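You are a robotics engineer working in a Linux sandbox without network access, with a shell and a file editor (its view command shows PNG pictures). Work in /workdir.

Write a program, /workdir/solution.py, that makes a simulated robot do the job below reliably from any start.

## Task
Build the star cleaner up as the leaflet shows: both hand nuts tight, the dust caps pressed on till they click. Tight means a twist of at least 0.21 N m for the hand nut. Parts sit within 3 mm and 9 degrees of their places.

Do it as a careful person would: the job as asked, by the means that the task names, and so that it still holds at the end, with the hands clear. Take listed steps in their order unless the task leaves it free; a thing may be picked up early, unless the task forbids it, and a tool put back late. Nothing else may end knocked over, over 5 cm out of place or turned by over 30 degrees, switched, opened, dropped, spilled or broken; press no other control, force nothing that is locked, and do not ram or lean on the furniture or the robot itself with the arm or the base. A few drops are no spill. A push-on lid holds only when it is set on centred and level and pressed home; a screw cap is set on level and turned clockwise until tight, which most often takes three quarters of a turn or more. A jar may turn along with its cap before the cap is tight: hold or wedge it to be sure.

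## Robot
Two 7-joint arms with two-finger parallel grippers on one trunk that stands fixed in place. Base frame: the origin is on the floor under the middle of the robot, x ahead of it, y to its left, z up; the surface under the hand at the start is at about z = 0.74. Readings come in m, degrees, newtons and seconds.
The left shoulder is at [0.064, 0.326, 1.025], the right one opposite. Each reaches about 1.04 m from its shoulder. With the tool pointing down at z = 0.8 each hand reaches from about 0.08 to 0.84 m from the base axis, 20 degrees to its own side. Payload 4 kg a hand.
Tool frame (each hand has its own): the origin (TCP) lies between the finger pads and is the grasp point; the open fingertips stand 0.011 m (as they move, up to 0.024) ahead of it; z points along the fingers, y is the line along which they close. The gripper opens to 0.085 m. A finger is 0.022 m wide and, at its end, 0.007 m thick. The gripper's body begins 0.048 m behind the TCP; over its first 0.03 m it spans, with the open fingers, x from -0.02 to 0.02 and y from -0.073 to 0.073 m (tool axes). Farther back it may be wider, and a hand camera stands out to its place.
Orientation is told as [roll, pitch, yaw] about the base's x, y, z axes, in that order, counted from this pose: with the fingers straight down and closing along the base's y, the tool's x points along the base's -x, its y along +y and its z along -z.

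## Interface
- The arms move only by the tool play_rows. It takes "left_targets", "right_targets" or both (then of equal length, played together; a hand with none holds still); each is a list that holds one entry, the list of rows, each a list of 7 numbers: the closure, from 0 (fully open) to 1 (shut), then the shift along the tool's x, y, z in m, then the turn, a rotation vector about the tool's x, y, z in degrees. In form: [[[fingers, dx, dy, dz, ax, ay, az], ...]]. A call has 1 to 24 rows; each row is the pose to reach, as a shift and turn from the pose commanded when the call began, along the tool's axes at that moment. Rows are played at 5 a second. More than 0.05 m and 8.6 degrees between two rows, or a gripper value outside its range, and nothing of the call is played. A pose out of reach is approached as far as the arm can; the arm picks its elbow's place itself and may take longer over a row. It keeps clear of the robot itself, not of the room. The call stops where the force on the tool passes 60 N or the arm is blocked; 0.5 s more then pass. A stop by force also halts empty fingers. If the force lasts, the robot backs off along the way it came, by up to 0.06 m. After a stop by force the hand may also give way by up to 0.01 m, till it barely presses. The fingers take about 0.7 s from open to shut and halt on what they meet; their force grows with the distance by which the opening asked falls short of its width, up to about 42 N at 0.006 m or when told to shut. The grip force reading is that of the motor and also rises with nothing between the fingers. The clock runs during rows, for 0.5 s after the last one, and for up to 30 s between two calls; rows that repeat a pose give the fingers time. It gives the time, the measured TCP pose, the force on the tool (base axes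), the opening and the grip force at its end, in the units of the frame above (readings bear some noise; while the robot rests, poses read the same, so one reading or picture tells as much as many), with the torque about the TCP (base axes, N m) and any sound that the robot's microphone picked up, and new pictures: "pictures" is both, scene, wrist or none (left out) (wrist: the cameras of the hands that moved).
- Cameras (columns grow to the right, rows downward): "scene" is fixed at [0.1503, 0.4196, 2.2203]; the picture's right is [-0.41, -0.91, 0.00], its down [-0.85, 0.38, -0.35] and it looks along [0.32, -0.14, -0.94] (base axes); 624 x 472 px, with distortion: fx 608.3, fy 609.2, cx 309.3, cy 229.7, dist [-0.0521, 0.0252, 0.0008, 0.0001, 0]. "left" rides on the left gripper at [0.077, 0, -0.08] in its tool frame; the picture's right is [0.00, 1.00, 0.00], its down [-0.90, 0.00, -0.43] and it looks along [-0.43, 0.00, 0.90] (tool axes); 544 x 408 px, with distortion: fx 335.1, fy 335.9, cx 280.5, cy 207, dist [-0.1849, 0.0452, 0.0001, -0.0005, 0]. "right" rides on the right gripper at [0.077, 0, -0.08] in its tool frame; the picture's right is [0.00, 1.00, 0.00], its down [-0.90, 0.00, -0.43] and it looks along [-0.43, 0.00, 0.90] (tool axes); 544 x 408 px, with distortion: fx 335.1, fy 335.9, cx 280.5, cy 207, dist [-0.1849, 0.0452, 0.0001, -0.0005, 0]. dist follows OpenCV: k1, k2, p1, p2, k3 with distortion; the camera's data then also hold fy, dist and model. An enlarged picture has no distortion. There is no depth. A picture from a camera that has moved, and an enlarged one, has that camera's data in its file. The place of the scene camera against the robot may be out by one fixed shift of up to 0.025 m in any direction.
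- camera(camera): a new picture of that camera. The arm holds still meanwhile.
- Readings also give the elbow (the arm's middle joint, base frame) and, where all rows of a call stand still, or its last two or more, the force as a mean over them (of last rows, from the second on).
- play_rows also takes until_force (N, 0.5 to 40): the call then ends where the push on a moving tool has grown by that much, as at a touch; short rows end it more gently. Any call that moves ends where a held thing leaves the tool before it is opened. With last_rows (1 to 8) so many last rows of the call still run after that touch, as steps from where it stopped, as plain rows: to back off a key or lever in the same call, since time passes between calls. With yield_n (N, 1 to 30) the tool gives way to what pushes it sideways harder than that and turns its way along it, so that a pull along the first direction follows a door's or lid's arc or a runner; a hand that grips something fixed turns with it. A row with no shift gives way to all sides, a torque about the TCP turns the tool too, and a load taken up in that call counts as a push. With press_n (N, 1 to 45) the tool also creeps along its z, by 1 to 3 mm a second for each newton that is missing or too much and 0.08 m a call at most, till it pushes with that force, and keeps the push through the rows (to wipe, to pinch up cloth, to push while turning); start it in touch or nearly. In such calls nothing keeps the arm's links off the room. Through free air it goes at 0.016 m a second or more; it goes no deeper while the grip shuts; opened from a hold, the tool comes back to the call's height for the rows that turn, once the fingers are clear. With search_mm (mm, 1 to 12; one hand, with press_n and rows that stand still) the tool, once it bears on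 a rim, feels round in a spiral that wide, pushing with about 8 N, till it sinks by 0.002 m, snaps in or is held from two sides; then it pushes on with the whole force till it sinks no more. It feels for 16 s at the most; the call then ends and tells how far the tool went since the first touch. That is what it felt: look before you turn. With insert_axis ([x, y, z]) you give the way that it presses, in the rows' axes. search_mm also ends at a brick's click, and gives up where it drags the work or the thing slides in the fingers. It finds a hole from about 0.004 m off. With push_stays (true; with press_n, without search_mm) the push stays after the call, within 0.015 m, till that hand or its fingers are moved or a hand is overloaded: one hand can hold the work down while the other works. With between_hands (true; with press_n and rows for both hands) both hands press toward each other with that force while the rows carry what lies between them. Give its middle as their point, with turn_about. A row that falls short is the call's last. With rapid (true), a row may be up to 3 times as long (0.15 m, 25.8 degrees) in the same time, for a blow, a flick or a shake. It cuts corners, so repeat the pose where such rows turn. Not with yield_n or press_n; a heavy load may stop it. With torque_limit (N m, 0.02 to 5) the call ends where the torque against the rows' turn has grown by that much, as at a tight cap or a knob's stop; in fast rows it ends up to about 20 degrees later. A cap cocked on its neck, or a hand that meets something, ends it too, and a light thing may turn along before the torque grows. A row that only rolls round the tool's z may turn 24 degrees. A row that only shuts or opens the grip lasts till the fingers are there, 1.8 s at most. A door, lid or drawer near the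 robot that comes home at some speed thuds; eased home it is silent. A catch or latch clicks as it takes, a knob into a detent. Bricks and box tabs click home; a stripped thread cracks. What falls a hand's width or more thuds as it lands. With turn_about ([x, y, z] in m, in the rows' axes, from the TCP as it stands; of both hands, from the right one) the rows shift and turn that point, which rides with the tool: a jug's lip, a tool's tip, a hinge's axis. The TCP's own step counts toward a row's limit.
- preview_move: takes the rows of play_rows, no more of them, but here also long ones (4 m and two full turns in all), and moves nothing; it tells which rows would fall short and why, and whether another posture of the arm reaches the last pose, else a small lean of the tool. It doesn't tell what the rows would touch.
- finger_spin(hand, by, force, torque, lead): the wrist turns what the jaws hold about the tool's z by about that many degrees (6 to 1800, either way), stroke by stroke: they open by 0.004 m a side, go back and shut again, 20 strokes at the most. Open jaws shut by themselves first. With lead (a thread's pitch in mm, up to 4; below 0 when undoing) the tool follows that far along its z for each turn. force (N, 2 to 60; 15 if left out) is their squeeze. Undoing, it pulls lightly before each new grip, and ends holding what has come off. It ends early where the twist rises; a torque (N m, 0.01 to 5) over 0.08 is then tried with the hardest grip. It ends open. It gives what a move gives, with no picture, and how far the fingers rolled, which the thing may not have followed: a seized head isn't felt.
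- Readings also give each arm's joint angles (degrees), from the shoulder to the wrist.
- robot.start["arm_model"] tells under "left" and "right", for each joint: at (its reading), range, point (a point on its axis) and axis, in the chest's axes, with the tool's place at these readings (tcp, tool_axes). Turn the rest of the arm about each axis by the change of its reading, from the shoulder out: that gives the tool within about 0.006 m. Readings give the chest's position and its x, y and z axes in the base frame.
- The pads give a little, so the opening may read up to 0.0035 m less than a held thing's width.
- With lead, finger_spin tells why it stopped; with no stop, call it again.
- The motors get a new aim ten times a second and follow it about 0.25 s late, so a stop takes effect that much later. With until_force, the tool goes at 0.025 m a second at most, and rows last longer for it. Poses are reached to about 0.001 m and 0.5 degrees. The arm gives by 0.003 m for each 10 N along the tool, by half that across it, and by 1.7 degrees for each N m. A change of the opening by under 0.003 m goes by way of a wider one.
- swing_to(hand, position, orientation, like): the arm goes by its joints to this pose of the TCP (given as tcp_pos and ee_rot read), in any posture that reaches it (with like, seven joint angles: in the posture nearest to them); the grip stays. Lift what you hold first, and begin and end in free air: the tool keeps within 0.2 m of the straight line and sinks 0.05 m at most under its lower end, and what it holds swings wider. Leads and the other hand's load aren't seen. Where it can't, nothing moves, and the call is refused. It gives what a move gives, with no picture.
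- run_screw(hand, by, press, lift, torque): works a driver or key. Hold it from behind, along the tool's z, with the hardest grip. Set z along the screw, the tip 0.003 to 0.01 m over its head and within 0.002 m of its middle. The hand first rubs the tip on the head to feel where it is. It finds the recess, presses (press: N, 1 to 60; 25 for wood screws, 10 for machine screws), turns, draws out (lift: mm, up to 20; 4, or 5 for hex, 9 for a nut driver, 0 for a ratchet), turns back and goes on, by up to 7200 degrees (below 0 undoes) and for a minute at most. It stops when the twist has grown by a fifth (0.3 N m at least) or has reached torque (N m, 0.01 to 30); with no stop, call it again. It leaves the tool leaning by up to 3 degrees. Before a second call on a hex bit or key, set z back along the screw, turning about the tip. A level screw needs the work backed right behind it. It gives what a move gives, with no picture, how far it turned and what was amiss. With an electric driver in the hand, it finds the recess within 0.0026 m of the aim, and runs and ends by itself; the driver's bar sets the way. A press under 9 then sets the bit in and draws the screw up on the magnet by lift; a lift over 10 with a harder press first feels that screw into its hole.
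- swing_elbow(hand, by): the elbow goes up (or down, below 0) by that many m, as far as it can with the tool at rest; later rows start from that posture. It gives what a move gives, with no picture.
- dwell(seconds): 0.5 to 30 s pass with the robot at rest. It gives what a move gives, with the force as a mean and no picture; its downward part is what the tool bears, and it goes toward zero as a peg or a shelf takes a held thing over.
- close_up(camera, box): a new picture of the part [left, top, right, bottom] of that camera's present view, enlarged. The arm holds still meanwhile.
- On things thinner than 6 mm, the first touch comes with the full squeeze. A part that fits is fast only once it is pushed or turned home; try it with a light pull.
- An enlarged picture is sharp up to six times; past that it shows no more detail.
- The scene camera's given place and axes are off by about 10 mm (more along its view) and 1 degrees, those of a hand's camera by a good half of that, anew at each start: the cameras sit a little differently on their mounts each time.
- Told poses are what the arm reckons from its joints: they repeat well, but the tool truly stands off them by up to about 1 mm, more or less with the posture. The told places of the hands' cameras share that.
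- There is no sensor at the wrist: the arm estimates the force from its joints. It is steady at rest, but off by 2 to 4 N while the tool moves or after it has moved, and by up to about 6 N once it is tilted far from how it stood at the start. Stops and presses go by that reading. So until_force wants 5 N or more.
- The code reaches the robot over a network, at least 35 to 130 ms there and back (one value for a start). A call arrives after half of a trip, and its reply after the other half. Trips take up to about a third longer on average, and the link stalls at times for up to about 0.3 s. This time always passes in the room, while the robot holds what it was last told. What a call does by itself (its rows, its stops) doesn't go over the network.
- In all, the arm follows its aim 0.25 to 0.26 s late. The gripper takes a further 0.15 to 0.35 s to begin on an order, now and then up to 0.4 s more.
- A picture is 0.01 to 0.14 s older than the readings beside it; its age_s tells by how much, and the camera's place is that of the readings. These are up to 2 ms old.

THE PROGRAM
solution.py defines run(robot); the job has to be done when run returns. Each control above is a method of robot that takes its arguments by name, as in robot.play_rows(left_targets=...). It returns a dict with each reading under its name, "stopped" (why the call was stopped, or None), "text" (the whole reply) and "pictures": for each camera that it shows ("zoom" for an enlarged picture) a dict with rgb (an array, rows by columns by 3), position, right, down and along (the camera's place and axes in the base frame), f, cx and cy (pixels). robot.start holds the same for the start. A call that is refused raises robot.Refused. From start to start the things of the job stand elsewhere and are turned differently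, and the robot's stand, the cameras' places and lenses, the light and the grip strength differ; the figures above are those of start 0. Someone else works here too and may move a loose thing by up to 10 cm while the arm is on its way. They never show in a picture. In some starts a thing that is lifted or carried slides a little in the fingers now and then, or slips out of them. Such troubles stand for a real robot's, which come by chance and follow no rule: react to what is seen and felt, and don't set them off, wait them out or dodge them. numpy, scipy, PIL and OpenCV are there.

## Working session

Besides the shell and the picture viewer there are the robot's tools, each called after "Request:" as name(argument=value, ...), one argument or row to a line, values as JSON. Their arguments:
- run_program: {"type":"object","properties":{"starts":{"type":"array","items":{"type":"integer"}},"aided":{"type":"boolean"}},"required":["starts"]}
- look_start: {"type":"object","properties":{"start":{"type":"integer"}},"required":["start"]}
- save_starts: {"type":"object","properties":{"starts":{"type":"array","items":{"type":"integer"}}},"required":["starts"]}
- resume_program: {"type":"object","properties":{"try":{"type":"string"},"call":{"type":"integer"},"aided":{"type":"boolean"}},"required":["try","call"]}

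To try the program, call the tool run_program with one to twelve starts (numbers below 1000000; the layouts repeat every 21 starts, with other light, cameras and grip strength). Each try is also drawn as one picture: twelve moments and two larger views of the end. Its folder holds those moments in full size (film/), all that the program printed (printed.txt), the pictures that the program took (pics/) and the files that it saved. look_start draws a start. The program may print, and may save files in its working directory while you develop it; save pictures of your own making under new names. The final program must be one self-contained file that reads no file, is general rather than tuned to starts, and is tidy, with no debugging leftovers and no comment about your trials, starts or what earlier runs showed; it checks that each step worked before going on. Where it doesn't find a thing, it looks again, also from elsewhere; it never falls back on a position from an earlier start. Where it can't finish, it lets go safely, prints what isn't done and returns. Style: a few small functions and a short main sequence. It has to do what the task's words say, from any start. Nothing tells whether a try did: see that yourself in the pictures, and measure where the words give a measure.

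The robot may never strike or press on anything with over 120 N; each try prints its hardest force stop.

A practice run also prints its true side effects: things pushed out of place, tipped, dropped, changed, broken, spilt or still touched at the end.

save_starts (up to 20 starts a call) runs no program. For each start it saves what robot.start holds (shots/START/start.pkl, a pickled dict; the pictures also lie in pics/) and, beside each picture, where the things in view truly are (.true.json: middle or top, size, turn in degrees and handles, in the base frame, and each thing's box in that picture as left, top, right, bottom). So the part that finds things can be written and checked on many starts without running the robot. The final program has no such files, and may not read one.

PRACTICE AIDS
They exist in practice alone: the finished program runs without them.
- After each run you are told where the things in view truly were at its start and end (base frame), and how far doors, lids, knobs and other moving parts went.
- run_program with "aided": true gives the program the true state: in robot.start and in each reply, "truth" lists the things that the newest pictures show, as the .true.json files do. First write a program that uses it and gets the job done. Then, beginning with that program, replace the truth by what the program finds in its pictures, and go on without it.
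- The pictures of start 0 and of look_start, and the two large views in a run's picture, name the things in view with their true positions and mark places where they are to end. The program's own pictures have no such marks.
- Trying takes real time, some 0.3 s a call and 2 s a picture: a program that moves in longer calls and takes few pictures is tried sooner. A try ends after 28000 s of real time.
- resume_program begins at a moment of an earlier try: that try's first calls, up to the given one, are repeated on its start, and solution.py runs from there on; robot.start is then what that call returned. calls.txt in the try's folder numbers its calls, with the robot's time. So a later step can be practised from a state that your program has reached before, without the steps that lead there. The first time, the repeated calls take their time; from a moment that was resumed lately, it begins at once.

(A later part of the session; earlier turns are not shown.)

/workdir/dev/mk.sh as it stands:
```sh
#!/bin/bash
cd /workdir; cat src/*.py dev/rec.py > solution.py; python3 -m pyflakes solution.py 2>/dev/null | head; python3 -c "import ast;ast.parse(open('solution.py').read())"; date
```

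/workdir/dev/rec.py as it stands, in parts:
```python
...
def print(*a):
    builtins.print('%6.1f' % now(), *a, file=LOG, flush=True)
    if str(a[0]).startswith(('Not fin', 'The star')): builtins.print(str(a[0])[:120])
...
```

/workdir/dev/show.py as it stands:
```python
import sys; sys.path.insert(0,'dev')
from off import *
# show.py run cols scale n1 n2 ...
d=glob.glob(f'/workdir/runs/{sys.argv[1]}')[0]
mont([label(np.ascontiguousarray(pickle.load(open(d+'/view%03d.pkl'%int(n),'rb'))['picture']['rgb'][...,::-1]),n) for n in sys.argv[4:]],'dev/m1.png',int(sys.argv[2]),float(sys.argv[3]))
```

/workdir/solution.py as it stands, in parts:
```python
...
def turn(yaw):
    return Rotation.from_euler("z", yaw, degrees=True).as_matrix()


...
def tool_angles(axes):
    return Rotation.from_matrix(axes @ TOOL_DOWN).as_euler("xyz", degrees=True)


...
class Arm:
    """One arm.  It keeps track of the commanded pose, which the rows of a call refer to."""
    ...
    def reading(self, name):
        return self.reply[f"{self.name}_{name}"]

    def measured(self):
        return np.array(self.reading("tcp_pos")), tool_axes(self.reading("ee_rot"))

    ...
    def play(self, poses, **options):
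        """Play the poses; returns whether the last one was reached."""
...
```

```bash
cd /workdir; ls runs | tr '\n' ' '; grep -h "finger_spin" runs/0*/log.txt | sed 's/^ *[0-9.]* *//; s/-\?[0-9][0-9.]*/N/g' | cut -c1-400 | sort | uniq -c | sort -rn | head; df -h . | tail -1
```

```text
002_start0 003_start0 004_start0 005_start0 006_start0 007_start0 008_start0 009_start0 010_start0 011_start0 012_start0 013_start0 014_start0 014_start1 014_start10 014_start2 014_start3 014_start4 014_start5 014_start6 014_start7 014_start8 014_start9 015_start1 016_start0 016_start1 016_start5 016_start9 017_start0 018_start0 018_start10 018_start2 018_start3 018_start4 018_start6 018_start7 018_start8 019_start21 019_start22 019_start23 019_start24 019_start25 019_start26 019_start27 019_start28 019_start29 019_start30 019_start31 019_start46 020_start1 020_start8 021_start42 021_start43 021_start44 021_start45 021_start47 021_start48 022_start4 023_start42 023_start44 023_start45 023_start47 023_start48 023_start49 023_start50 023_start51 024_start44 024_start47 024_start51 025_start63 025_start64 025_start65 025_start66 025_start67 025_start68 025_start69 025_start70 025_start71 025_start72 025_start73 025_start89 026_start84 026_start85 026_start86 026_start87 026_start88 026_start90 026_start91 026_start92 026_start93 026_start94 027_start110 027_start111 027_start113 027_start115 028_start110 028_start111 028_start113 028_start115 029_start111 029_start113 029_start115 030_start111 030_start113 030_start115      41 finger_spin ['fingers rolled: N', 'strokes: N'] [N N N]
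     36 finger_spin ['fingers rolled: N', 'strokes: N'] [ N N  N]
     19 finger_spin ['fingers rolled: N', 'strokes: N', 'stopped: the twist at the wrist rose to the torque asked for'] [N N N]
     15 finger_spin ['fingers rolled: N', 'strokes: N', 'stopped: the twist at the wrist rose to the torque asked for'] [ N N  N]
      7 finger_spin ['fingers rolled: N', 'strokes: N'] [N N N ]
      6 finger_spin ['fingers rolled: N', 'strokes: N'] [ N N    N]
      5 finger_spin ['fingers rolled: N', 'strokes: N', 'stopped: the twist at the wrist rose to the torque asked for'] [ N  N  N]
      4 finger_spin ['fingers rolled: N', 'strokes: N', 'stopped: the twist at the wrist rose to the torque asked for'] [ N N  N ]
      3 finger_spin ['fingers rolled: N', 'strokes: N'] [ N  N  N]
      3 finger_spin ['fingers rolled: N', 'strokes: N', 'stopped: the twist at the wrist rose to the torque asked for'] [N  N N]
/dev/vda        252G   13G   69G  16% /
```

```bash
cd /workdir; dev/mk.sh
```

```text
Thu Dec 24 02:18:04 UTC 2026
```

Request:
run_program(
  starts=[126,127,128,129,130,133,134,136],
)

```text
start 126: the program ran to its end; ended at 1369 s after 477 calls; force stops 0; side effects: none; picture: runs/031_start126/film.png
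truly, at the start (base frame, m): orange star wheel middle [0.463, 0.073, 0.747], turned 159.0 degrees; spacer ring middle [0.635, -0.112, 0.747], turned 141.0 degrees; blue star wheel middle [0.704, -0.299, 0.747], turned 157.0 degrees; spacer ring middle [0.496, 0.249, 0.747], turned 98.0 degrees; orange star wheel middle [0.628, 0.305, 0.747], turned 17.0 degrees; spacer ring middle [0.412, 0.192, 0.747], turned 22.0 degrees; blue star wheel middle [0.741, -0.084, 0.747], turned 23.0 degrees; spacer ring middle [0.575, 0.024, 0.747], turned -41.0 degrees; orange star wheel middle [0.566, 0.496, 0.747], turned 8.0 degrees; spacer ring middle [0.738, -0.189, 0.747], turned -17.0 degrees; blue star wheel middle [0.57, -0.341, 0.747], turned -158.0 degrees; spacer ring middle [0.527, -0.031, 0.747], turned 83.0 degrees; bridge bar middle [0.797, 0.485, 0.746], turned -89.0 degrees; hand nut middle [0.748, 0.024, 0.749], turned -96.0 degrees; dust cap middle [0.676, -0.192, 0.749], turned -104.0 degrees; hand nut middle [0.593, -0.216, 0.749], turned 67.0 degrees
truly, at the end (base frame, m): orange star wheel middle [0.674, 0.113, 0.843], turned 91.0 degrees; blue star wheel middle [0.674, 0.047, 0.829], turned 151.0 degrees; orange star wheel middle [0.674, 0.113, 0.815], turned -90.0 degrees; spacer ring middle [0.674, 0.113, 0.801], turned -57.0 degrees; blue star wheel middle [0.674, 0.047, 0.857], turned 30.0 degrees; orange star wheel middle [0.674, 0.113, 0.787], turned -90.0 degrees; blue star wheel middle [0.674, 0.047, 0.801], turned 150.0 degrees; bridge bar middle [0.675, 0.08, 0.872], turned 90.0 degrees; hand nut middle [0.674, 0.18, 0.887], turned 34.0 degrees; dust cap middle [0.674, 0.113, 0.887], turned -142.0 degrees; hand nut middle [0.674, -0.02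, 0.887], turned 125.0 degrees; dust cap middle [0.674, 0.047, 0.887], turned 111.0 degrees
The star cleaner is built.

start 127: the program ran to its end; ended at 1342 s after 465 calls; force stops 0; side effects: none; picture: runs/031_start127/film.png
truly, at the start (base frame, m): orange star wheel middle [0.442, 0.197, 0.747], turned -92.0 degrees; spacer ring middle [0.553, 0.089, 0.747], turned -42.0 degrees; blue star wheel middle [0.421, -0.107, 0.747], turned -66.0 degrees; spacer ring middle [0.787, -0.047, 0.747], turned -108.0 degrees; orange star wheel middle [0.608, 0.192, 0.747], turned -51.0 degrees; spacer ring middle [0.518, -0.075, 0.747], turned -161.0 degrees; blue star wheel middle [0.571, -0.226, 0.747], turned -56.0 degrees; spacer ring middle [0.573, 0.028, 0.747], turned 55.0 degrees; orange star wheel middle [0.636, 0.327, 0.747], turned 67.0 degrees; spacer ring middle [0.409, 0.04, 0.747], turned -34.0 degrees; blue star wheel middle [0.7, -0.307, 0.747], turned -11.0 degrees; spacer ring middle [0.453, -0.274, 0.747], turned 53.0 degrees; bridge bar middle [0.882, 0.324, 0.746], turned 109.0 degrees; hand nut middle [0.768, -0.168, 0.749], turned -58.0 degrees; dust cap middle [0.792, -0.346, 0.749], turned 20.0 degrees; hand nut middle [0.519, -0.367, 0.749], turned -99.0 degrees
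truly, at the end (base frame, m): orange star wheel middle [0.674, 0.014, 0.815], turned -151.0 degrees; blue star wheel middle [0.674, -0.052, 0.857], turned -30.0 degrees; orange star wheel middle [0.674, 0.013, 0.843], turned -150.0 degrees; blue star wheel middle [0.674, -0.053, 0.829], turned 30.0 degrees; orange star wheel middle [0.674, 0.013, 0.787], turned -30.0 degrees; blue star wheel middle [0.674, -0.052, 0.801], turned 90.0 degrees; spacer ring middle [0.674, -0.053, 0.787], turned 108.0 degrees; bridge bar middle [0.675, -0.02, 0.872], turned -90.0 degrees; hand nut middle [0.674, 0.08, 0.887], turned -100.0 degrees; dust cap middle [0.674, -0.053, 0.887], turned 109.0 degrees; hand nut middle [0.674, -0.12, 0.887], turned -59.0 degrees; dust cap middle [0.674, 0.013, 0.887], turned -45.0 degrees
The star cleaner is built.

start 128: the program ran to its end; ended at 1872 s after 713 calls; force stops 0; side effects: none; picture: runs/031_start128/film.png
truly, at the start (base frame, m): orange star wheel middle [0.538, 0.097, 0.747], turned 0.0 degrees; spacer ring middle [0.536, -0.014, 0.747], turned -36.0 degrees; blue star wheel middle [0.509, -0.287, 0.747], turned 99.0 degrees; spacer ring middle [0.413, -0.011, 0.747], turned 123.0 degrees; orange star wheel middle [0.384, 0.079, 0.747], turned 103.0 degrees; spacer ring middle [0.368, 0.217, 0.747], turned -37.0 degrees; blue star wheel middle [0.634, -0.221, 0.747], turned -4.0 degrees; spacer ring middle [0.408, -0.115, 0.747], turned -137.0 degrees; orange star wheel middle [0.549, 0.263, 0.747], turned 1.0 degrees; spacer ring middle [0.728, -0.214, 0.747], turned 141.0 degrees; blue star wheel middle [0.649, -0.499, 0.747], turned 163.0 degrees; spacer ring middle [0.782, 0.023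, 0.747], turned -72.0 degrees; bridge bar middle [0.79, 0.374, 0.746], turned -114.0 degrees; hand nut middle [0.863, -0.325, 0.749], turned -48.0 degrees; dust cap middle [0.776, -0.505, 0.749], turned 114.0 degrees; hand nut middle [0.627, -0.311, 0.749], turned -140.0 degrees
truly, at the end (base frame, m): orange star wheel middle [0.674, 0.013, 0.815], turned -89.0 degrees; blue star wheel middle [0.674, -0.053, 0.829], turned -150.0 degrees; orange star wheel middle [0.674, 0.013, 0.843], turned 30.0 degrees; blue star wheel middle [0.674, -0.053, 0.857], turned 90.0 degrees; orange star wheel middle [0.674, 0.013, 0.787], turned -90.0 degrees; blue star wheel middle [0.674, -0.053, 0.801], turned -89.0 degrees; bridge bar middle [0.675, -0.02, 0.872], turned -90.0 degrees; hand nut middle [0.674, -0.12, 0.887], turned -10.0 degrees; dust cap middle [0.674, -0.053, 0.887], turned 155.0 degrees; hand nut middle [0.674, 0.08, 0.887], turned 170.0 degrees; dust cap middle [0.674, 0.013, 0.887], turned 55.0 degrees
The star cleaner is built.

start 129: the program ran to its end; ended at 1231 s after 414 calls; force stops 0; side effects: none; picture: runs/031_start129/film.png
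truly, at the start (base frame, m): orange star wheel middle [0.49, 0.161, 0.747], turned -18.0 degrees; spacer ring middle [0.567, -0.18, 0.747], turned 56.0 degrees; blue star wheel middle [0.581, -0.419, 0.747], turned 66.0 degrees; spacer ring middle [0.706, 0.104, 0.747], turned 136.0 degrees; orange star wheel middle [0.451, 0.005, 0.747], turned -82.0 degrees; spacer ring middle [0.773, -0.08, 0.747], turned 25.0 degrees; blue star wheel middle [0.333, -0.269, 0.747], turned -110.0 degrees; spacer ring middle [0.397, -0.146, 0.747], turned -116.0 degrees; orange star wheel middle [0.605, 0.328, 0.747], turned 172.0 degrees; spacer ring middle [0.549, -0.12, 0.747], turned 17.0 degrees; blue star wheel middle [0.718, -0.352, 0.747], turned 36.0 degrees; spacer ring middle [0.538, 0.052, 0.747], turned -52.0 degrees; bridge bar middle [0.792, 0.253, 0.746], turned -50.0 degrees; hand nut middle [0.592, -0.064, 0.749], turned 135.0 degrees; dust cap middle [0.687, -0.482, 0.749], turned 66.0 degrees; hand nut middle [0.794, -0.492, 0.749], turned -170.0 degrees
truly, at the end (base frame, m): orange star wheel middle [0.674, -0.037, 0.815], turned 30.0 degrees; blue star wheel middle [0.674, -0.102, 0.801], turned 150.0 degrees; orange star wheel middle [0.674, -0.037, 0.787], turned -30.0 degrees; spacer ring middle [0.674, -0.103, 0.843], turned 113.0 degrees; blue star wheel middle [0.674, -0.102, 0.857], turned -30.0 degrees; orange star wheel middle [0.674, -0.037, 0.843], turned -150.0 degrees; blue star wheel middle [0.674, -0.102, 0.829], turned 150.0 degrees; bridge bar middle [0.674, -0.07, 0.872], turned 90.0 degrees; hand nut middle [0.592, -0.064, 0.749], turned 135.0 degrees; dust cap middle [0.687, -0.482, 0.749], turned 66.0 degrees; hand nut middle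 [0.674, 0.03, 0.887], turned 115.0 degrees; dust cap middle [0.627, -0.262, 0.749], turned -107.0 degrees
Not finished: a hand nut does not get tight. Not yet in place:

start 130: the program ran to its end; ended at 1245 s after 434 calls; force stops 0; side effects: none; picture: runs/031_start130/film.png
truly, at the start (base frame, m): orange star wheel middle [0.506, 0.405, 0.747], turned -103.0 degrees; spacer ring middle [0.517, 0.096, 0.747], turned 129.0 degrees; blue star wheel middle [0.448, -0.116, 0.747], turned 27.0 degrees; spacer ring middle [0.587, 0.207, 0.747], turned -24.0 degrees; orange star wheel middle [0.897, 0.374, 0.747], turned -64.0 degrees; spacer ring middle [0.614, 0.277, 0.747], turned 101.0 degrees; blue star wheel middle [0.602, -0.155, 0.747], turned 99.0 degrees; spacer ring middle [0.722, 0.254, 0.747], turned -129.0 degrees; orange star wheel middle [0.484, 0.195, 0.747], turned -174.0 degrees; spacer ring middle [0.415, 0.039, 0.747], turned -92.0 degrees; blue star wheel middle [0.597, -0.285, 0.747], turned 18.0 degrees; spacer ring middle [0.546, -0.039, 0.747], turned -139.0 degrees; bridge bar middle [0.717, 0.404, 0.746], turned -114.0 degrees; hand nut middle [0.494, -0.239, 0.749], turned -97.0 degrees; dust cap middle [0.853, -0.205, 0.749], turned -77.0 degrees; hand nut middle [0.857, -0.305, 0.749], turned 164.0 degrees
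truly, at the end (base frame, m): orange star wheel middle [0.674, 0.113, 0.787], turned 150.0 degrees; blue star wheel middle [0.674, 0.047, 0.801], turned -30.0 degrees; orange star wheel middle [0.674, 0.113, 0.843], turned -150.0 degrees; blue star wheel middle [0.674, 0.047, 0.829], turned 30.0 degrees; orange star wheel middle [0.674, 0.113, 0.815], turned 90.0 degrees; blue star wheel middle [0.674, 0.047, 0.857], turned -30.0 degrees; bridge bar middle [0.675, 0.08, 0.872], turned 90.0 degrees; hand nut middle [0.674, 0.18, 0.887], turned -142.0 degrees; dust cap middle [0.674, 0.047, 0.887], turned -138.0 degrees; hand nut middle [0.674, -0.02, 0.887], turned -142.0 degrees; dust cap middle [0.674, 0.113, 0.887], turned -123.0 degrees
The star cleaner is built.

start 133: the program ran to its end; ended at 1283 s after 428 calls; force stops 0; side effects: none; picture: runs/031_start133/film.png
truly, at the start (base frame, m): orange star wheel middle [0.517, 0.132, 0.747], turned -102.0 degrees; spacer ring middle [0.427, 0.034, 0.747], turned 131.0 degrees; blue star wheel middle [0.355, -0.269, 0.747], turned 147.0 degrees; spacer ring middle [0.513, -0.101, 0.747], turned -40.0 degrees; orange star wheel middle [0.662, 0.116, 0.747], turned -20.0 degrees; spacer ring middle [0.511, -0.042, 0.747], turned 43.0 degrees; blue star wheel middle [0.611, -0.295, 0.747], turned 44.0 degrees; spacer ring middle [0.584, -0.117, 0.747], turned -54.0 degrees; orange star wheel middle [0.532, 0.339, 0.747], turned 88.0 degrees; spacer ring middle [0.428, -0.025, 0.747], turned -176.0 degrees; blue star wheel middle [0.524, -0.489, 0.747], turned -10.0 degrees; spacer ring middle [0.771, -0.02, 0.747], turned -34.0 degrees; bridge bar middle [0.722, 0.305, 0.746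], turned 111.0 degrees; hand nut middle [0.719, -0.548, 0.749], turned -163.0 degrees; dust cap middle [0.78, -0.162, 0.749], turned -42.0 degrees; hand nut middle [0.747, -0.312, 0.749], turned 2.0 degrees
truly, at the end (base frame, m): orange star wheel middle [0.674, -0.037, 0.787], turned -30.0 degrees; blue star wheel middle [0.674, -0.102, 0.857], turned -150.0 degrees; orange star wheel middle [0.674, -0.036, 0.815], turned 30.0 degrees; blue star wheel middle [0.674, -0.102, 0.829], turned 150.0 degrees; orange star wheel middle [0.674, -0.036, 0.843], turned 90.0 degrees; blue star wheel middle [0.674, -0.103, 0.801], turned 90.0 degrees; bridge bar middle [0.674, -0.07, 0.872], turned -90.0 degrees; hand nut middle [0.674, 0.03, 0.887], turned -142.0 degrees; dust cap middle [0.674, -0.037, 0.887], turned 39.0 degrees; hand nut middle [0.674, -0.17, 0.887], turned 38.0 degrees; dust cap middle [0.674, -0.103, 0.887], turned 57.0 degrees
The star cleaner is built.

start 134: the program ran to its end; ended at 1266 s after 414 calls; force stops 0; side effects: none; picture: runs/031_start134/film.png
truly, at the start (base frame, m): orange star wheel middle [0.491, 0.17, 0.747], turned -78.0 degrees; spacer ring middle [0.387, -0.182, 0.747], turned -145.0 degrees; blue star wheel middle [0.502, -0.392, 0.747], turned 150.0 degrees; spacer ring middle [0.381, -0.097, 0.747], turned 20.0 degrees; orange star wheel middle [0.638, 0.282, 0.747], turned -152.0 degrees; spacer ring middle [0.512, -0.089, 0.747], turned 172.0 degrees; blue star wheel middle [0.675, -0.261, 0.747], turned -59.0 degrees; spacer ring middle [0.579, -0.201, 0.747], turned -67.0 degrees; orange star wheel middle [0.516, 0.332, 0.747], turned 85.0 degrees; spacer ring middle [0.454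, -0.045, 0.747], turned -133.0 degrees; blue star wheel middle [0.645, -0.41, 0.747], turned 83.0 degrees; spacer ring middle [0.585, 0.106, 0.747], turned -27.0 degrees; bridge bar middle [0.767, 0.298, 0.746], turned -89.0 degrees; hand nut middle [0.56, 0.005, 0.749], turned -80.0 degrees; dust cap middle [0.774, -0.243, 0.749], turned -90.0 degrees; hand nut middle [0.913, -0.315, 0.749], turned -85.0 degrees
truly, at the end (base frame, m): orange star wheel middle [0.674, 0.013, 0.843], turned -151.0 degrees; blue star wheel middle [0.674, -0.053, 0.829], turned -90.0 degrees; orange star wheel middle [0.674, 0.013, 0.815], turned 150.0 degrees; blue star wheel middle [0.674, -0.052, 0.857], turned 30.0 degrees; orange star wheel middle [0.674, 0.013, 0.787], turned -30.0 degrees; blue star wheel middle [0.674, -0.053, 0.801], turned -150.0 degrees; bridge bar middle [0.674, -0.02, 0.872], turned 90.0 degrees; hand nut middle [0.674, 0.08, 0.887], turned -58.0 degrees; dust cap middle [0.674, 0.013, 0.887], turned -86.0 degrees; hand nut middle [0.674, -0.12, 0.887], turned -11.0 degrees; dust cap middle [0.674, -0.053, 0.887], turned -152.0 degrees
The star cleaner is built.

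start 136: the program ran to its end; ended at 1259 s after 430 calls; force stops 0; side effects: none; picture: runs/031_start136/film.png
truly, at the start (base frame, m): orange star wheel middle [0.451, 0.007, 0.747], turned 177.0 degrees; spacer ring middle [0.567, 0.055, 0.747], turned -16.0 degrees; blue star wheel middle [0.547, -0.33, 0.747], turned -97.0 degrees; spacer ring middle [0.422, -0.173, 0.747], turned -139.0 degrees; orange star wheel middle [0.575, 0.142, 0.747], turned 2.0 degrees; spacer ring middle [0.536, -0.015, 0.747], turned 65.0 degrees; blue star wheel middle [0.549, -0.196, 0.747], turned -177.0 degrees; spacer ring middle [0.544, -0.426, 0.747], turned -173.0 degrees; orange star wheel middle [0.677, 0.26, 0.747], turned 75.0 degrees; spacer ring middle [0.572, -0.07, 0.747], turned 163.0 degrees; blue star wheel middle [0.625, -0.526, 0.747], turned -50.0 degrees; spacer ring middle [0.459, -0.305, 0.747], turned 98.0 degrees; bridge bar middle [0.812, 0.338, 0.746], turned 72.0 degrees; hand nut middle [0.83, -0.281, 0.749], turned -24.0 degrees; dust cap middle [0.669, -0.245, 0.749], turned -131.0 degrees; hand nut middle [0.708, -0.347, 0.749], turned 138.0 degrees
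truly, at the end (base frame, m): orange star wheel middle [0.674, -0.037, 0.787], turned -150.0 degrees; spacer ring middle [0.674, -0.103, 0.843], turned 44.0 degrees; blue star wheel middle [0.674, -0.103, 0.829], turned -30.0 degrees; orange star wheel middle [0.674, -0.037, 0.815], turned 30.0 degrees; blue star wheel middle [0.674, -0.103, 0.857], turned -90.0 degrees; orange star wheel middle [0.674, -0.037, 0.843], turned 90.0 degrees; blue star wheel middle [0.674, -0.103, 0.801], turned 30.0 degrees; bridge bar middle [0.674, -0.07, 0.872], turned 90.0 degrees; hand nut middle [0.674, -0.17, 0.887], turned -9.0 degrees; dust cap middle [0.674, -0.037, 0.887], turned -71.0 degrees; hand nut middle [0.674, 0.03, 0.887], turned 129.0 degrees; dust cap middle [0.674, -0.103, 0.887], turned 160.0 degrees
The star cleaner is built.
```

```bash
cd /workdir; n=$(grep -n "> mount  hand nut" runs/031_start129/log.txt | head -1 | cut -d: -f1); sed -n "$n,\$p" runs/031_start129/log.txt | cut -c1-300; grep -c Setback runs/031_*/log.txt
```

```text
 710.4 > mount  hand nut 0.1 0.878
 716.4 > pick  G(right hand nut[0.7943, -0.4944, 0.74, 9.375] q0.96 yaw 167 lean 6 room 0.016 sh [0. 0. 0.] sc 0.0185) True
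 724.4   view 79 look_again right [ 0.792 -0.494  0.848] [  0.   6. 167.] [-14.1, 74.5, -15.9, 13.3, 16.1, 86.7, -2.5]
 724.4 > take  G(right hand nut[0.7936, -0.4947, 0.74, 10.4261] q0.97 yaw 168 lean 6 room 0.016 sh [0. 0. 0.] sc 0.0185)
 732.1 < pick G(right hand nut[0.7936, -0.4947, 0.74, 10.4261] q0.97 yaw 168 lean 6 room 0.016 sh [0. 0. 0.] sc 0.0185)
 732.1 > free_place  G(right hand nut[0.7936, -0.4947, 0.74, 10.4261] q0.97 yaw 168 lean 6 room 0.016 sh [0. 0. 0.] sc 0.0185) left [0]
 732.1 < free_place hand nut[0.56, -0.1719, 0.74, 10.0435] q1.00
 741.1 > pick  G(left hand nut[0.56, -0.1719, 0.74, 10.0435] q1.00 yaw 123 lean 0 room 0.016 sh [0. 0. 0.] sc 0.0197)
 754.1   view 80 look_again left [ 0.56  -0.172  0.847] [  0.  -0. 123.] [43.9, 70.1, -6.8, 22.5, 6.4, 87.7, 10.8]
 754.1 > take  G(left hand nut[0.5603, -0.1704, 0.74, 10.0] q0.99 yaw 122 lean 0 room 0.016 sh [0. 0. 0.] sc 0.0197)
 761.7 < pick G(left hand nut[0.5603, -0.1704, 0.74, 10.0] q0.99 yaw 122 lean 0 room 0.016 sh [0. 0. 0.] sc 0.0197)
 764.7   view 81 check_grasp left [0.675 0.031 0.932] [-0.  0. 90.] [23.7, 62.0, -11.1, 25.5, 9.8, 92.9, 61.3]
 764.7   check_grasp [ 0.3 -0.3  2.2  0.1] 0.83
 830.3   finger_spin ['fingers rolled: 820.0', 'strokes: 6'] [0.674  0.0304 0.9095]
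 891.4   finger_spin ['fingers rolled: 720.0', 'strokes: 5'] [0.6743 0.0302 0.9083]
 961.1   finger_spin ['fingers rolled: 644.0', 'strokes: 6', 'stopped: the twist at the wrist rose to the torque asked for'] [0.6744 0.0299 0.9076]
 962.7   view 82 look_down left [0.675 0.03  0.947] [ 0.  0. 90.] [24.5, 62.5, -8.5, 21.1, 7.5, 96.7, 62.5]
 962.7   find_seated [ -0.1  -0.3   0.  -11. ] 0.96
1008.8   finger_spin ['fingers rolled: 245.0', 'strokes: 4', 'stopped: the twist at the wrist rose to the torque asked for'] [0.6739 0.0296 0.9076]
1011.2   view 83 look_down left [0.675 0.03  0.947] [ 0. -0. 90.] [24.5, 62.5, -8.8, 21.1, 7.9, 96.7, 62.4]
1011.2   find_seated [ -0.4  -0.1   0.1 -12.2] 0.93
1040.5   finger_spin ['fingers rolled: 44.0', 'strokes: 2', 'stopped: the twist at the wrist rose to the torque asked for'] [0.6741 0.0299 0.9063]
1042.1   view 84 look_down left [0.675 0.03  0.947] [-0.  0. 90.] [24.4, 62.3, -9.0, 21.6, 8.1, 96.3, 62.4]
1042.1   find_seated [ -0.4  -0.3   0.4 -13.4] 0.89
1129.4   finger_spin ['fingers rolled: 522.0', 'strokes: 8', 'stopped: the twist at the wrist rose to the torque asked for'] [0.6741 0.0304 0.9075]
1132.0   view 85 look_down left [0.674 0.03  0.947] [-0.  0. 90.] [24.3, 62.0, -8.9, 22.3, 7.9, 95.8, 62.3]
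1132.0   find_seated [ -0.5   0.1   0.  -16.5] 0.91
1161.8   finger_spin ['fingers rolled: 44.0', 'strokes: 2', 'stopped: the twist at the wrist rose to the torque asked for'] [0.6742 0.0317 0.9072]
1163.4   view 86 look_down left [0.675 0.031 0.948] [-0.  0. 90.] [24.4, 62.0, -8.9, 22.2, 8.0, 95.9, 62.3]
1163.4   find_seated [ -0.5  -0.1   0.3 -18.3] 0.90
1206.2   finger_spin ['fingers rolled: 129.0', 'strokes: 3', 'stopped: the twist at the wrist rose to the torque asked for'] [0.6741 0.0303 0.9071]
1210.0   view 87 look_down left [0.675 0.03  0.947] [-0.  0. 90.] [24.5, 62.0, -8.2, 22.1, 7.3, 95.9, 62.2]
1210.0   find_seated [ -0.6   0.1   0.1 -18.9] 0.89
1222.8 Not finished: a hand nut does not get tight. Not yet in place: hand nut, hand nut, dust cap, dust cap
1230.5 cpu 105.65583593
1230.5 maxrss MB 252 (-1, -1)
runs/031_start126/log.txt:1
runs/031_start127/log.txt:2
runs/031_start128/log.txt:6
runs/031_start129/log.txt:1
runs/031_start130/log.txt:0
runs/031_start133/log.txt:0
runs/031_start134/log.txt:0
runs/031_start136/log.txt:1
```

```bash
cd /workdir; grep -n "" runs/031_start129/calls.txt | sed -n '/finger_spin/,$p' | cut -c1-200 | head -40; ls dev/*.py | tr '\n' ' '; for s in 126 127 128 130 133 134 136; do echo == $s; grep "finger_spin\|torque_limit" runs/031_start$s/log.txt | cut -c1-190; done
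```

```text
360:360 830.3 s finger_spin
361:361 831.3 s play_rows
362:362 891.4 s finger_spin
363:363 892.4 s play_rows
364:364 961.1 s finger_spin
365:365 962.7 s play_rows
366:366 962.7 s camera
367:367 965.7 s play_rows
368:368 967.3 s play_rows
369:369 973.3 s play_rows
370:370 974.7 s play_rows
371:371 975.7 s play_rows
372:372 1008.8 s finger_spin
373:373 1011.2 s play_rows
374:374 1011.2 s camera
375:375 1014.3 s play_rows
376:376 1015.7 s play_rows
377:377 1022.5 s play_rows
378:378 1024.2 s play_rows
379:379 1025.2 s play_rows
380:380 1040.5 s finger_spin
381:381 1042.1 s play_rows
382:382 1042.2 s camera
383:383 1045.1 s play_rows
384:384 1047.0 s play_rows
385:385 1055.0 s play_rows
386:386 1056.8 s play_rows
387:387 1057.8 s play_rows
388:388 1129.4 s finger_spin
389:389 1132.0 s play_rows
390:390 1132.1 s camera
391:391 1135.0 s play_rows
392:392 1136.4 s play_rows
393:393 1142.7 s play_rows
394:394 1145.0 s play_rows
395:395 1145.9 s play_rows
396:396 1161.8 s finger_spin
397:397 1163.4 s play_rows
398:398 1163.5 s camera
399:399 1166.5 s play_rows
dev/drag_test.py dev/e1.py dev/e2.py dev/e3.py dev/ex47.py dev/exam_run.py dev/exam_set.py dev/geo.py dev/good_019.py dev/good_019_dev.py dev/kin.py dev/lib0.py dev/mem2.py dev/mem_test.py dev/mont.py dev/off.py dev/plan_test.py dev/rec.py dev/regress.py dev/seat_test.py dev/shade_stat.py dev/show.py dev/stray_fit.py dev/stray_test.py dev/sub.py dev/summ.py dev/t1.py dev/t10.py dev/t11.py dev/t12.py dev/t2.py dev/t3.py dev/t4.py dev/t5.py dev/t6.py dev/t7.py dev/t8.py dev/t9.py dev/tri.py dev/x_behind.py dev/x_drag.py dev/x_drop.py dev/x_nut.py dev/x_odd.py dev/x_probe.py == 126
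 874.1   finger_spin ['fingers rolled: 820.0', 'strokes: 6'] [0.6742 0.1794 0.9093]
 934.8   finger_spin ['fingers rolled: 720.0', 'strokes: 5'] [0.6736 0.1796 0.9096]
1002.5   finger_spin ['fingers rolled: 644.0', 'strokes: 6', 'stopped: the twist at the wrist rose to the torque asked for'] [0.6741 0.1799 0.9077]
1010.0   play left False {'torque_limit': 0.5} ['stopped in row 4 (left hand): the torque grew by the amount asked; the commanded pose is now the measured one'] aim [0.6745 0.1796 0.9072] at
1102.0   finger_spin ['fingers rolled: 940.0', 'strokes: 6'] [ 0.6736 -0.0189  0.91  ]
1162.7   finger_spin ['fingers rolled: 720.0', 'strokes: 5'] [ 0.6736 -0.0188  0.9086]
1225.1   finger_spin ['fingers rolled: 515.0', 'strokes: 6', 'stopped: the twist at the wrist rose to the torque asked for'] [ 0.6731 -0.0189  0.9064]
1237.2   play right False {'torque_limit': 0.5} ['stopped in row 3 (right hand): the torque grew by the amount asked; the commanded pose is now the measured one'] aim [ 0.6734 -0.0195  0.906
== 127
 858.0   finger_spin ['fingers rolled: 820.0', 'strokes: 6'] [0.6739 0.0811 0.9111]
 918.5   finger_spin ['fingers rolled: 720.0', 'strokes: 5'] [0.6753 0.0815 0.9102]
 995.0   finger_spin ['fingers rolled: 641.0', 'strokes: 7', 'stopped: the twist at the wrist rose to the torque asked for'] [0.6744 0.0814 0.9088]
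1002.2   play left False {'torque_limit': 0.5} ['stopped in row 4 (left hand): the torque grew by the amount asked; the commanded pose is now the measured one'] aim [0.6743 0.0822 0.907 ] at
1096.0   finger_spin ['fingers rolled: 970.0', 'strokes: 6'] [ 0.6741 -0.1203  0.9093]
1156.5   finger_spin ['fingers rolled: 720.0', 'strokes: 5'] [ 0.6743 -0.1202  0.908 ]
1211.8   finger_spin ['fingers rolled: 489.0', 'strokes: 5', 'stopped: the twist at the wrist rose to the torque asked for'] [ 0.6741 -0.1198  0.9061]
1225.2   play right False {'torque_limit': 0.5} ['stopped in row 7 (right hand): the torque grew by the amount asked; the commanded pose is now the measured one'] aim [ 0.6735 -0.1191  0.906
== 128
1195.3   finger_spin ['fingers rolled: 820.0', 'strokes: 6'] [0.6741 0.0799 0.922 ]
1257.0   finger_spin ['fingers rolled: 720.0', 'strokes: 5'] [0.6744 0.0799 0.9099]
1327.1   finger_spin ['fingers rolled: 644.0', 'strokes: 6', 'stopped: the twist at the wrist rose to the torque asked for'] [0.6739 0.0797 0.9085]
1335.0   play left False {'torque_limit': 0.5} ['stopped in row 3 (left hand): the torque grew by the amount asked; the commanded pose is now the measured one'] aim [0.6739 0.0799 0.9067] at
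1518.1   finger_spin ['fingers rolled: 950.0', 'strokes: 6'] [ 0.6739 -0.1202  0.9099]
1578.5   finger_spin ['fingers rolled: 730.0', 'strokes: 5'] [ 0.6732 -0.1192  0.909 ]
1633.5   finger_spin ['fingers rolled: 515.0', 'strokes: 5', 'stopped: the twist at the wrist rose to the torque asked for'] [ 0.6739 -0.1204  0.9074]
1646.1   play right False {'torque_limit': 0.5} ['stopped in row 3 (right hand): the torque grew by the amount asked; the commanded pose is now the measured one'] aim [ 0.6751 -0.1197  0.906
== 130
 716.9   finger_spin ['fingers rolled: 820.0', 'strokes: 6'] [0.6733 0.1793 0.9101]
 777.7   finger_spin ['fingers rolled: 720.0', 'strokes: 5'] [0.6731 0.1789 0.9096]
 847.0   finger_spin ['fingers rolled: 644.0', 'strokes: 6', 'stopped: the twist at the wrist rose to the torque asked for'] [0.6734 0.1792 0.9078]
 854.5   play left False {'torque_limit': 0.5} ['stopped in row 3 (left hand): the torque grew by the amount asked; the commanded pose is now the measured one'] aim [0.6736 0.1788 0.9069] at
 965.6   finger_spin ['fingers rolled: 940.0', 'strokes: 6'] [ 0.6737 -0.0203  0.9089]
1025.8   finger_spin ['fingers rolled: 720.0', 'strokes: 5'] [ 0.6734 -0.0207  0.9091]
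1083.3   finger_spin ['fingers rolled: 515.0', 'strokes: 5', 'stopped: the twist at the wrist rose to the torque asked for'] [ 0.6738 -0.0199  0.9074]
1095.3   play right False {'torque_limit': 0.5} ['stopped in row 4 (right hand): the torque grew by the amount asked; the commanded pose is now the measured one'] aim [ 0.673  -0.0201  0.907
== 133
 765.2   finger_spin ['fingers rolled: 820.0', 'strokes: 6'] [0.674  0.0301 0.9086]
 838.7   finger_spin ['fingers rolled: 900.0', 'strokes: 6'] [0.6739 0.03   0.9095]
 907.0   finger_spin ['fingers rolled: 572.0', 'strokes: 6', 'stopped: the twist at the wrist rose to the torque asked for'] [0.6737 0.0304 0.9059]
 914.9   play left False {'torque_limit': 0.5} ['stopped in row 3 (left hand): the torque grew by the amount asked; the commanded pose is now the measured one'] aim [0.6741 0.0297 0.9065] at
1008.6   finger_spin ['fingers rolled: 960.0', 'strokes: 6'] [ 0.6745 -0.1697  0.9092]
1069.1   finger_spin ['fingers rolled: 730.0', 'strokes: 5'] [ 0.6739 -0.1698  0.9085]
1138.7   finger_spin ['fingers rolled: 563.0', 'strokes: 6', 'stopped: it turns too hard, or the strokes slip, at about 0.47 N m'] [ 0.6736 -0.1692  0.9068]
1178.5   finger_spin ['fingers rolled: 181.0', 'strokes: 5', 'stopped: the twist at the wrist rose to the torque asked for'] [ 0.6733 -0.1699  0.9076]
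1189.2   play right False {'torque_limit': 0.5} ['stopped in row 6 (right hand): the torque grew by the amount asked; the commanded pose is now the measured one'] aim [ 0.6729 -0.1702  0.906
== 134
 760.0   finger_spin ['fingers rolled: 820.0', 'strokes: 6'] [0.6743 0.0803 0.9121]
 833.4   finger_spin ['fingers rolled: 900.0', 'strokes: 6'] [0.6745 0.0802 0.907 ]
 887.7   finger_spin ['fingers rolled: 470.0', 'strokes: 5', 'stopped: the twist at the wrist rose to the torque asked for'] [0.6746 0.08   0.9065]
 896.0   play left False {'torque_limit': 0.5} ['stopped in row 4 (left hand): the torque grew by the amount asked; the commanded pose is now the measured one'] aim [0.6748 0.0805 0.9061] at
1011.4   finger_spin ['fingers rolled: 960.0', 'strokes: 6'] [ 0.6738 -0.1196  0.9171]
1072.6   finger_spin ['fingers rolled: 720.0', 'strokes: 5'] [ 0.6737 -0.1203  0.9088]
1127.3   finger_spin ['fingers rolled: 515.0', 'strokes: 5', 'stopped: the twist at the wrist rose to the torque asked for'] [ 0.674  -0.1202  0.9069]
1140.1   play right False {'torque_limit': 0.5} ['stopped in row 3 (right hand): the torque grew by the amount asked; the commanded pose is now the measured one'] aim [ 0.675  -0.1211  0.906
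== 136
 795.9   finger_spin ['fingers rolled: 820.0', 'strokes: 6'] [0.6739 0.0301 0.9106]
 856.2   finger_spin ['fingers rolled: 720.0', 'strokes: 5'] [0.6739 0.0303 0.91  ]
 932.4   finger_spin ['fingers rolled: 630.0', 'strokes: 7', 'stopped: the twist at the wrist rose to the torque asked for'] [0.6736 0.031  0.9078]
 940.4   play left False {'torque_limit': 0.5} ['stopped in row 4 (left hand): the torque grew by the amount asked; the commanded pose is now the measured one'] aim [0.6738 0.0302 0.9063] at
1053.6   finger_spin ['fingers rolled: 960.0', 'strokes: 6'] [ 0.6745 -0.1709  0.9094]
1128.7   finger_spin ['fingers rolled: 910.0', 'strokes: 6'] [ 0.6747 -0.1711  0.9082]
1169.8   finger_spin ['fingers rolled: 310.0', 'strokes: 4', 'stopped: the twist at the wrist rose to the torque asked for'] [ 0.6741 -0.1703  0.9074]
1182.5   play right False {'torque_limit': 0.5} ['stopped in row 3 (right hand): the torque grew by the amount asked; the commanded pose is now the measured one'] aim [ 0.6739 -0.1713  0.907
```

```bash
cd /workdir; cat dev/x_nut.py; cat > dev/x_twist.py <<'E'


def _run(robot):
    arm = Arm(robot, "left", 1)
    print(arm.reply['text'])
    print('torque', arm.reading('torque'), arm.reading('opening'), arm.reading('grasp_force'), arm.position, tool_angles(arm.axes))
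    arm.width = 0
    for k in range(14):
        arm.play([(arm.position, turn(-1.5) @ arm.axes)] )
        print(k, 'torque', arm.reading('torque'), arm.reading('opening'), arm.reading('grasp_force'), arm.reading('contact_force'), tool_angles(arm.measured()[1]))
E
cat src/*.py dev/rec.py dev/x_twist.py > solution.py; grep -n "grasp_force\|grip" runs/031_start129/printed.txt | head; python3 dev/show.py 031_start129 3 0.9 82 83 87
```

```text
def run(robot):
    a = Arm(robot, 'right', -1); a.width = 0
    def yaw():
        tr = [t for t in robot.camera(camera='right')['truth'] if t['name'] == 'hand nut' and t['centre'][2] > 0.8]
        return (tr[0]['yaw'], tr[0]['centre'][2]) if tr else None
    def extra(): return [l[:60] for l in a.reply['text'].split('\n') if l and not l.startswith(('left', 'right', 'chest'))]
    stops = 0
    for k in range(7):
        text = a.call('finger_spin', hand='right', by=1080, lead=1.25, torque=0.5); a.width = a.reading('opening')
        print(extra(), yaw(), a.reading('ee_rot')[2])
        a.move(np.array([0.6745, -0.02, 0.907]), tool_axes([0, 0, tool_angles(a.axes)[2]]))
        stops += 'twist' in text
        if stops == 3: break
    n = yaw()[0]
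    y = 250 + wrap(n + 22.5 - 250, 45)
    a.move(a.position, tool_axes([0, 0, y])); a.grip(0); a.grip(0)
    print('grip', a.reading('opening'), a.reading('torque'), yaw())
    for k in range(12):
        r = robot.play_rows(right_targets=[[[1, 0, 0, 0, 0, 0, 2]] * 5]); print(r['right_ee_rot'][2], r['right_torque'][2], r['right_opening'], yaw())
    for k in range(16):
        r = robot.play_rows(right_targets=[[[1, 0, 0, 0, 0, 0, -3]] * 5]); print(r['right_ee_rot'][2], r['right_torque'][2], r['right_opening'], yaw())
```

Request:
resume_program(
  try="031_start129",
  call=368,
)

```text
start 129: the program ran to its end; ended at 981 s after 14 calls; force stops 0; side effects: star nut is still touched; picture: runs/032_start129/film.png
truly, at the start (base frame, m): orange star wheel middle [0.49, 0.161, 0.747], turned -18.0 degrees; spacer ring middle [0.567, -0.18, 0.747], turned 56.0 degrees; blue star wheel middle [0.581, -0.419, 0.747], turned 66.0 degrees; spacer ring middle [0.706, 0.104, 0.747], turned 136.0 degrees; orange star wheel middle [0.451, 0.005, 0.747], turned -82.0 degrees; spacer ring middle [0.773, -0.08, 0.747], turned 25.0 degrees; blue star wheel middle [0.333, -0.269, 0.747], turned -110.0 degrees; spacer ring middle [0.397, -0.146, 0.747], turned -116.0 degrees; orange star wheel middle [0.605, 0.328, 0.747], turned 172.0 degrees; spacer ring middle [0.549, -0.12, 0.747], turned 17.0 degrees; blue star wheel middle [0.718, -0.352, 0.747], turned 36.0 degrees; spacer ring middle [0.538, 0.052, 0.747], turned -52.0 degrees; bridge bar middle [0.792, 0.253, 0.746], turned -50.0 degrees; hand nut middle [0.592, -0.064, 0.749], turned 135.0 degrees; dust cap middle [0.687, -0.482, 0.749], turned 66.0 degrees; hand nut middle [0.794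, -0.492, 0.749], turned -170.0 degrees
truly, at the end (base frame, m): orange star wheel middle [0.674, -0.037, 0.815], turned 30.0 degrees; spacer ring middle [0.674, -0.102, 0.787], turned 110.0 degrees; blue star wheel middle [0.674, -0.102, 0.801], turned 150.0 degrees; spacer ring middle [0.675, -0.036, 0.857], turned -132.0 degrees; orange star wheel middle [0.674, -0.037, 0.787], turned -30.0 degrees; spacer ring middle [0.674, -0.103, 0.843], turned 113.0 degrees; blue star wheel middle [0.674, -0.102, 0.857], turned -30.0 degrees; spacer ring middle [0.674, -0.037, 0.801], turned -64.0 degrees; orange star wheel middle [0.674, -0.037, 0.843], turned -150.0 degrees; spacer ring middle [0.674, -0.102, 0.815], turned 65.0 degrees; blue star wheel middle [0.674, -0.102, 0.829], turned 150.0 degrees; spacer ring middle [0.674, -0.036, 0.829], turned -9.0 degrees; bridge bar middle [0.674, -0.07, 0.872], turned 90.0 degrees; hand nut middle [0.592, -0.064, 0.749], turned 135.0 degrees; dust cap middle [0.687, -0.482, 0.749], turned 66.0 degrees; hand nut middle [0.674, 0.03, 0.887], turned 122.0 degrees
```

```bash
cd /workdir; cat runs/032_start129/log.txt | cut -c1-220
```

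```text
 967.3 t: 967.3
left_tcp_pos: [0.6742, 0.0301, 0.906]
left_ee_rot: [0.1, -0.1, 101.1]
left_contact_force: [-1.5, -0.4, 1.2]
left_mean force: [-1.36, -0.1, 1.94]
left_torque: [0.08, -0.09, -0.17]
left_opening: 0.0292
left_grasp_force: 24.3
left_joint angles: [24.3, 61.9, -7.2, 29.9, 6.4, 88.6, 51.0]
left_elbow: [0.3999, 0.1819, 1.2231]
right_tcp_pos: [0.3599, -0.4394, 1.0802]
right_ee_rot: [-0.1, 0.3, 159.9]
right_contact_force: [-0.1, 1.0, -0.7]
right_mean force: [-0.08, 0.71, -1.69]
right_torque: [-0.08, -0.16, 0.02]
right_opening: 0.0416
right_grasp_force: 0.0
right_joint angles: [-37.0, 1.7, -17.1, 98.6, 0.4, 79.5, -0.2]
right_elbow: [0.0649, -0.3411, 1.4451]
left joints allow a turn about the tool's z of: [130.0, -240.0]
chest position: [0.0, -0.0, 1.0247]
chest axes: [[1.0, 0.0, 0.0001], [0.0, 1.0, 0.0], [-0.0001, 0.0, 1.0]]
 967.3 torque [0.08, -0.09, -0.17] 0.0292 24.3 [0.6742 0.0301 0.906 ] [  0.1  -0.1 101.1]
 968.3 0 torque [0.09, 0.07, 0.3] 0.0292 24.1 [-2.1, -0.6, 0.8] [  0.    0.  100.5]
 969.3 1 torque [0.21, -0.19, 0.12] 0.0297 24.0 [-3.9, -0.3, 1.4] [ 0.1 -0.1 99.1]
 970.3 2 torque [0.13, -0.45, 0.19] 0.0299 24.4 [-5.5, -0.9, 1.6] [ 0.1  0.1 97.4]
 971.2 3 torque [0.05, -0.29, 0.21] 0.0299 23.7 [-4.4, -1.1, 1.5] [ 0.3  0.1 96. ]
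 972.2 4 torque [-0.03, -0.42, 0.15] 0.0304 23.8 [-6.2, 0.0, 2.4] [ 0.  -0.1 94.6]
 973.3 5 torque [-0.14, -0.38, 0.17] 0.0304 23.6 [-5.3, -1.3, 1.0] [ 0.1  0.  93. ]
 974.3 6 torque [-0.03, -0.24, 0.21] 0.0308 23.4 [-4.1, -2.4, 0.9] [-0.1  0.2 91.5]
 975.2 7 torque [-0.07, -0.19, 0.36] 0.0308 23.4 [-4.8, -1.7, 1.8] [ 0.  -0.2 89.8]
 976.2 8 torque [-0.15, -0.1, 0.28] 0.0308 23.4 [-5.4, -1.6, 1.8] [ 0.2 -0.2 88.2]
 977.2 9 torque [-0.22, -0.3, 0.14] 0.0313 23.8 [-4.7, -1.4, 1.0] [ 0.2 -0.1 87. ]
 978.2 10 torque [-0.28, -0.33, 0.09] 0.0313 24.0 [-5.4, -0.5, 2.3] [ 0.   0.  85.4]
 979.1 11 torque [-0.06, -0.49, -0.02] 0.0313 23.7 [-4.6, -1.1, 0.7] [ 0.1  0.  83.8]
 980.1 12 torque [-0.07, 0.15, 0.02] 0.0313 23.8 [-2.7, -1.7, 0.8] [-0.1  0.2 82.4]
 981.1 13 torque [0.0, 0.01, 0.15] 0.0315 24.0 [-3.5, -1.5, 0.9] [ 0.1  0.2 80.8]
 981.1 cpu 0.037506320999999954
 981.1 maxrss MB 125 (-1, -1)
```

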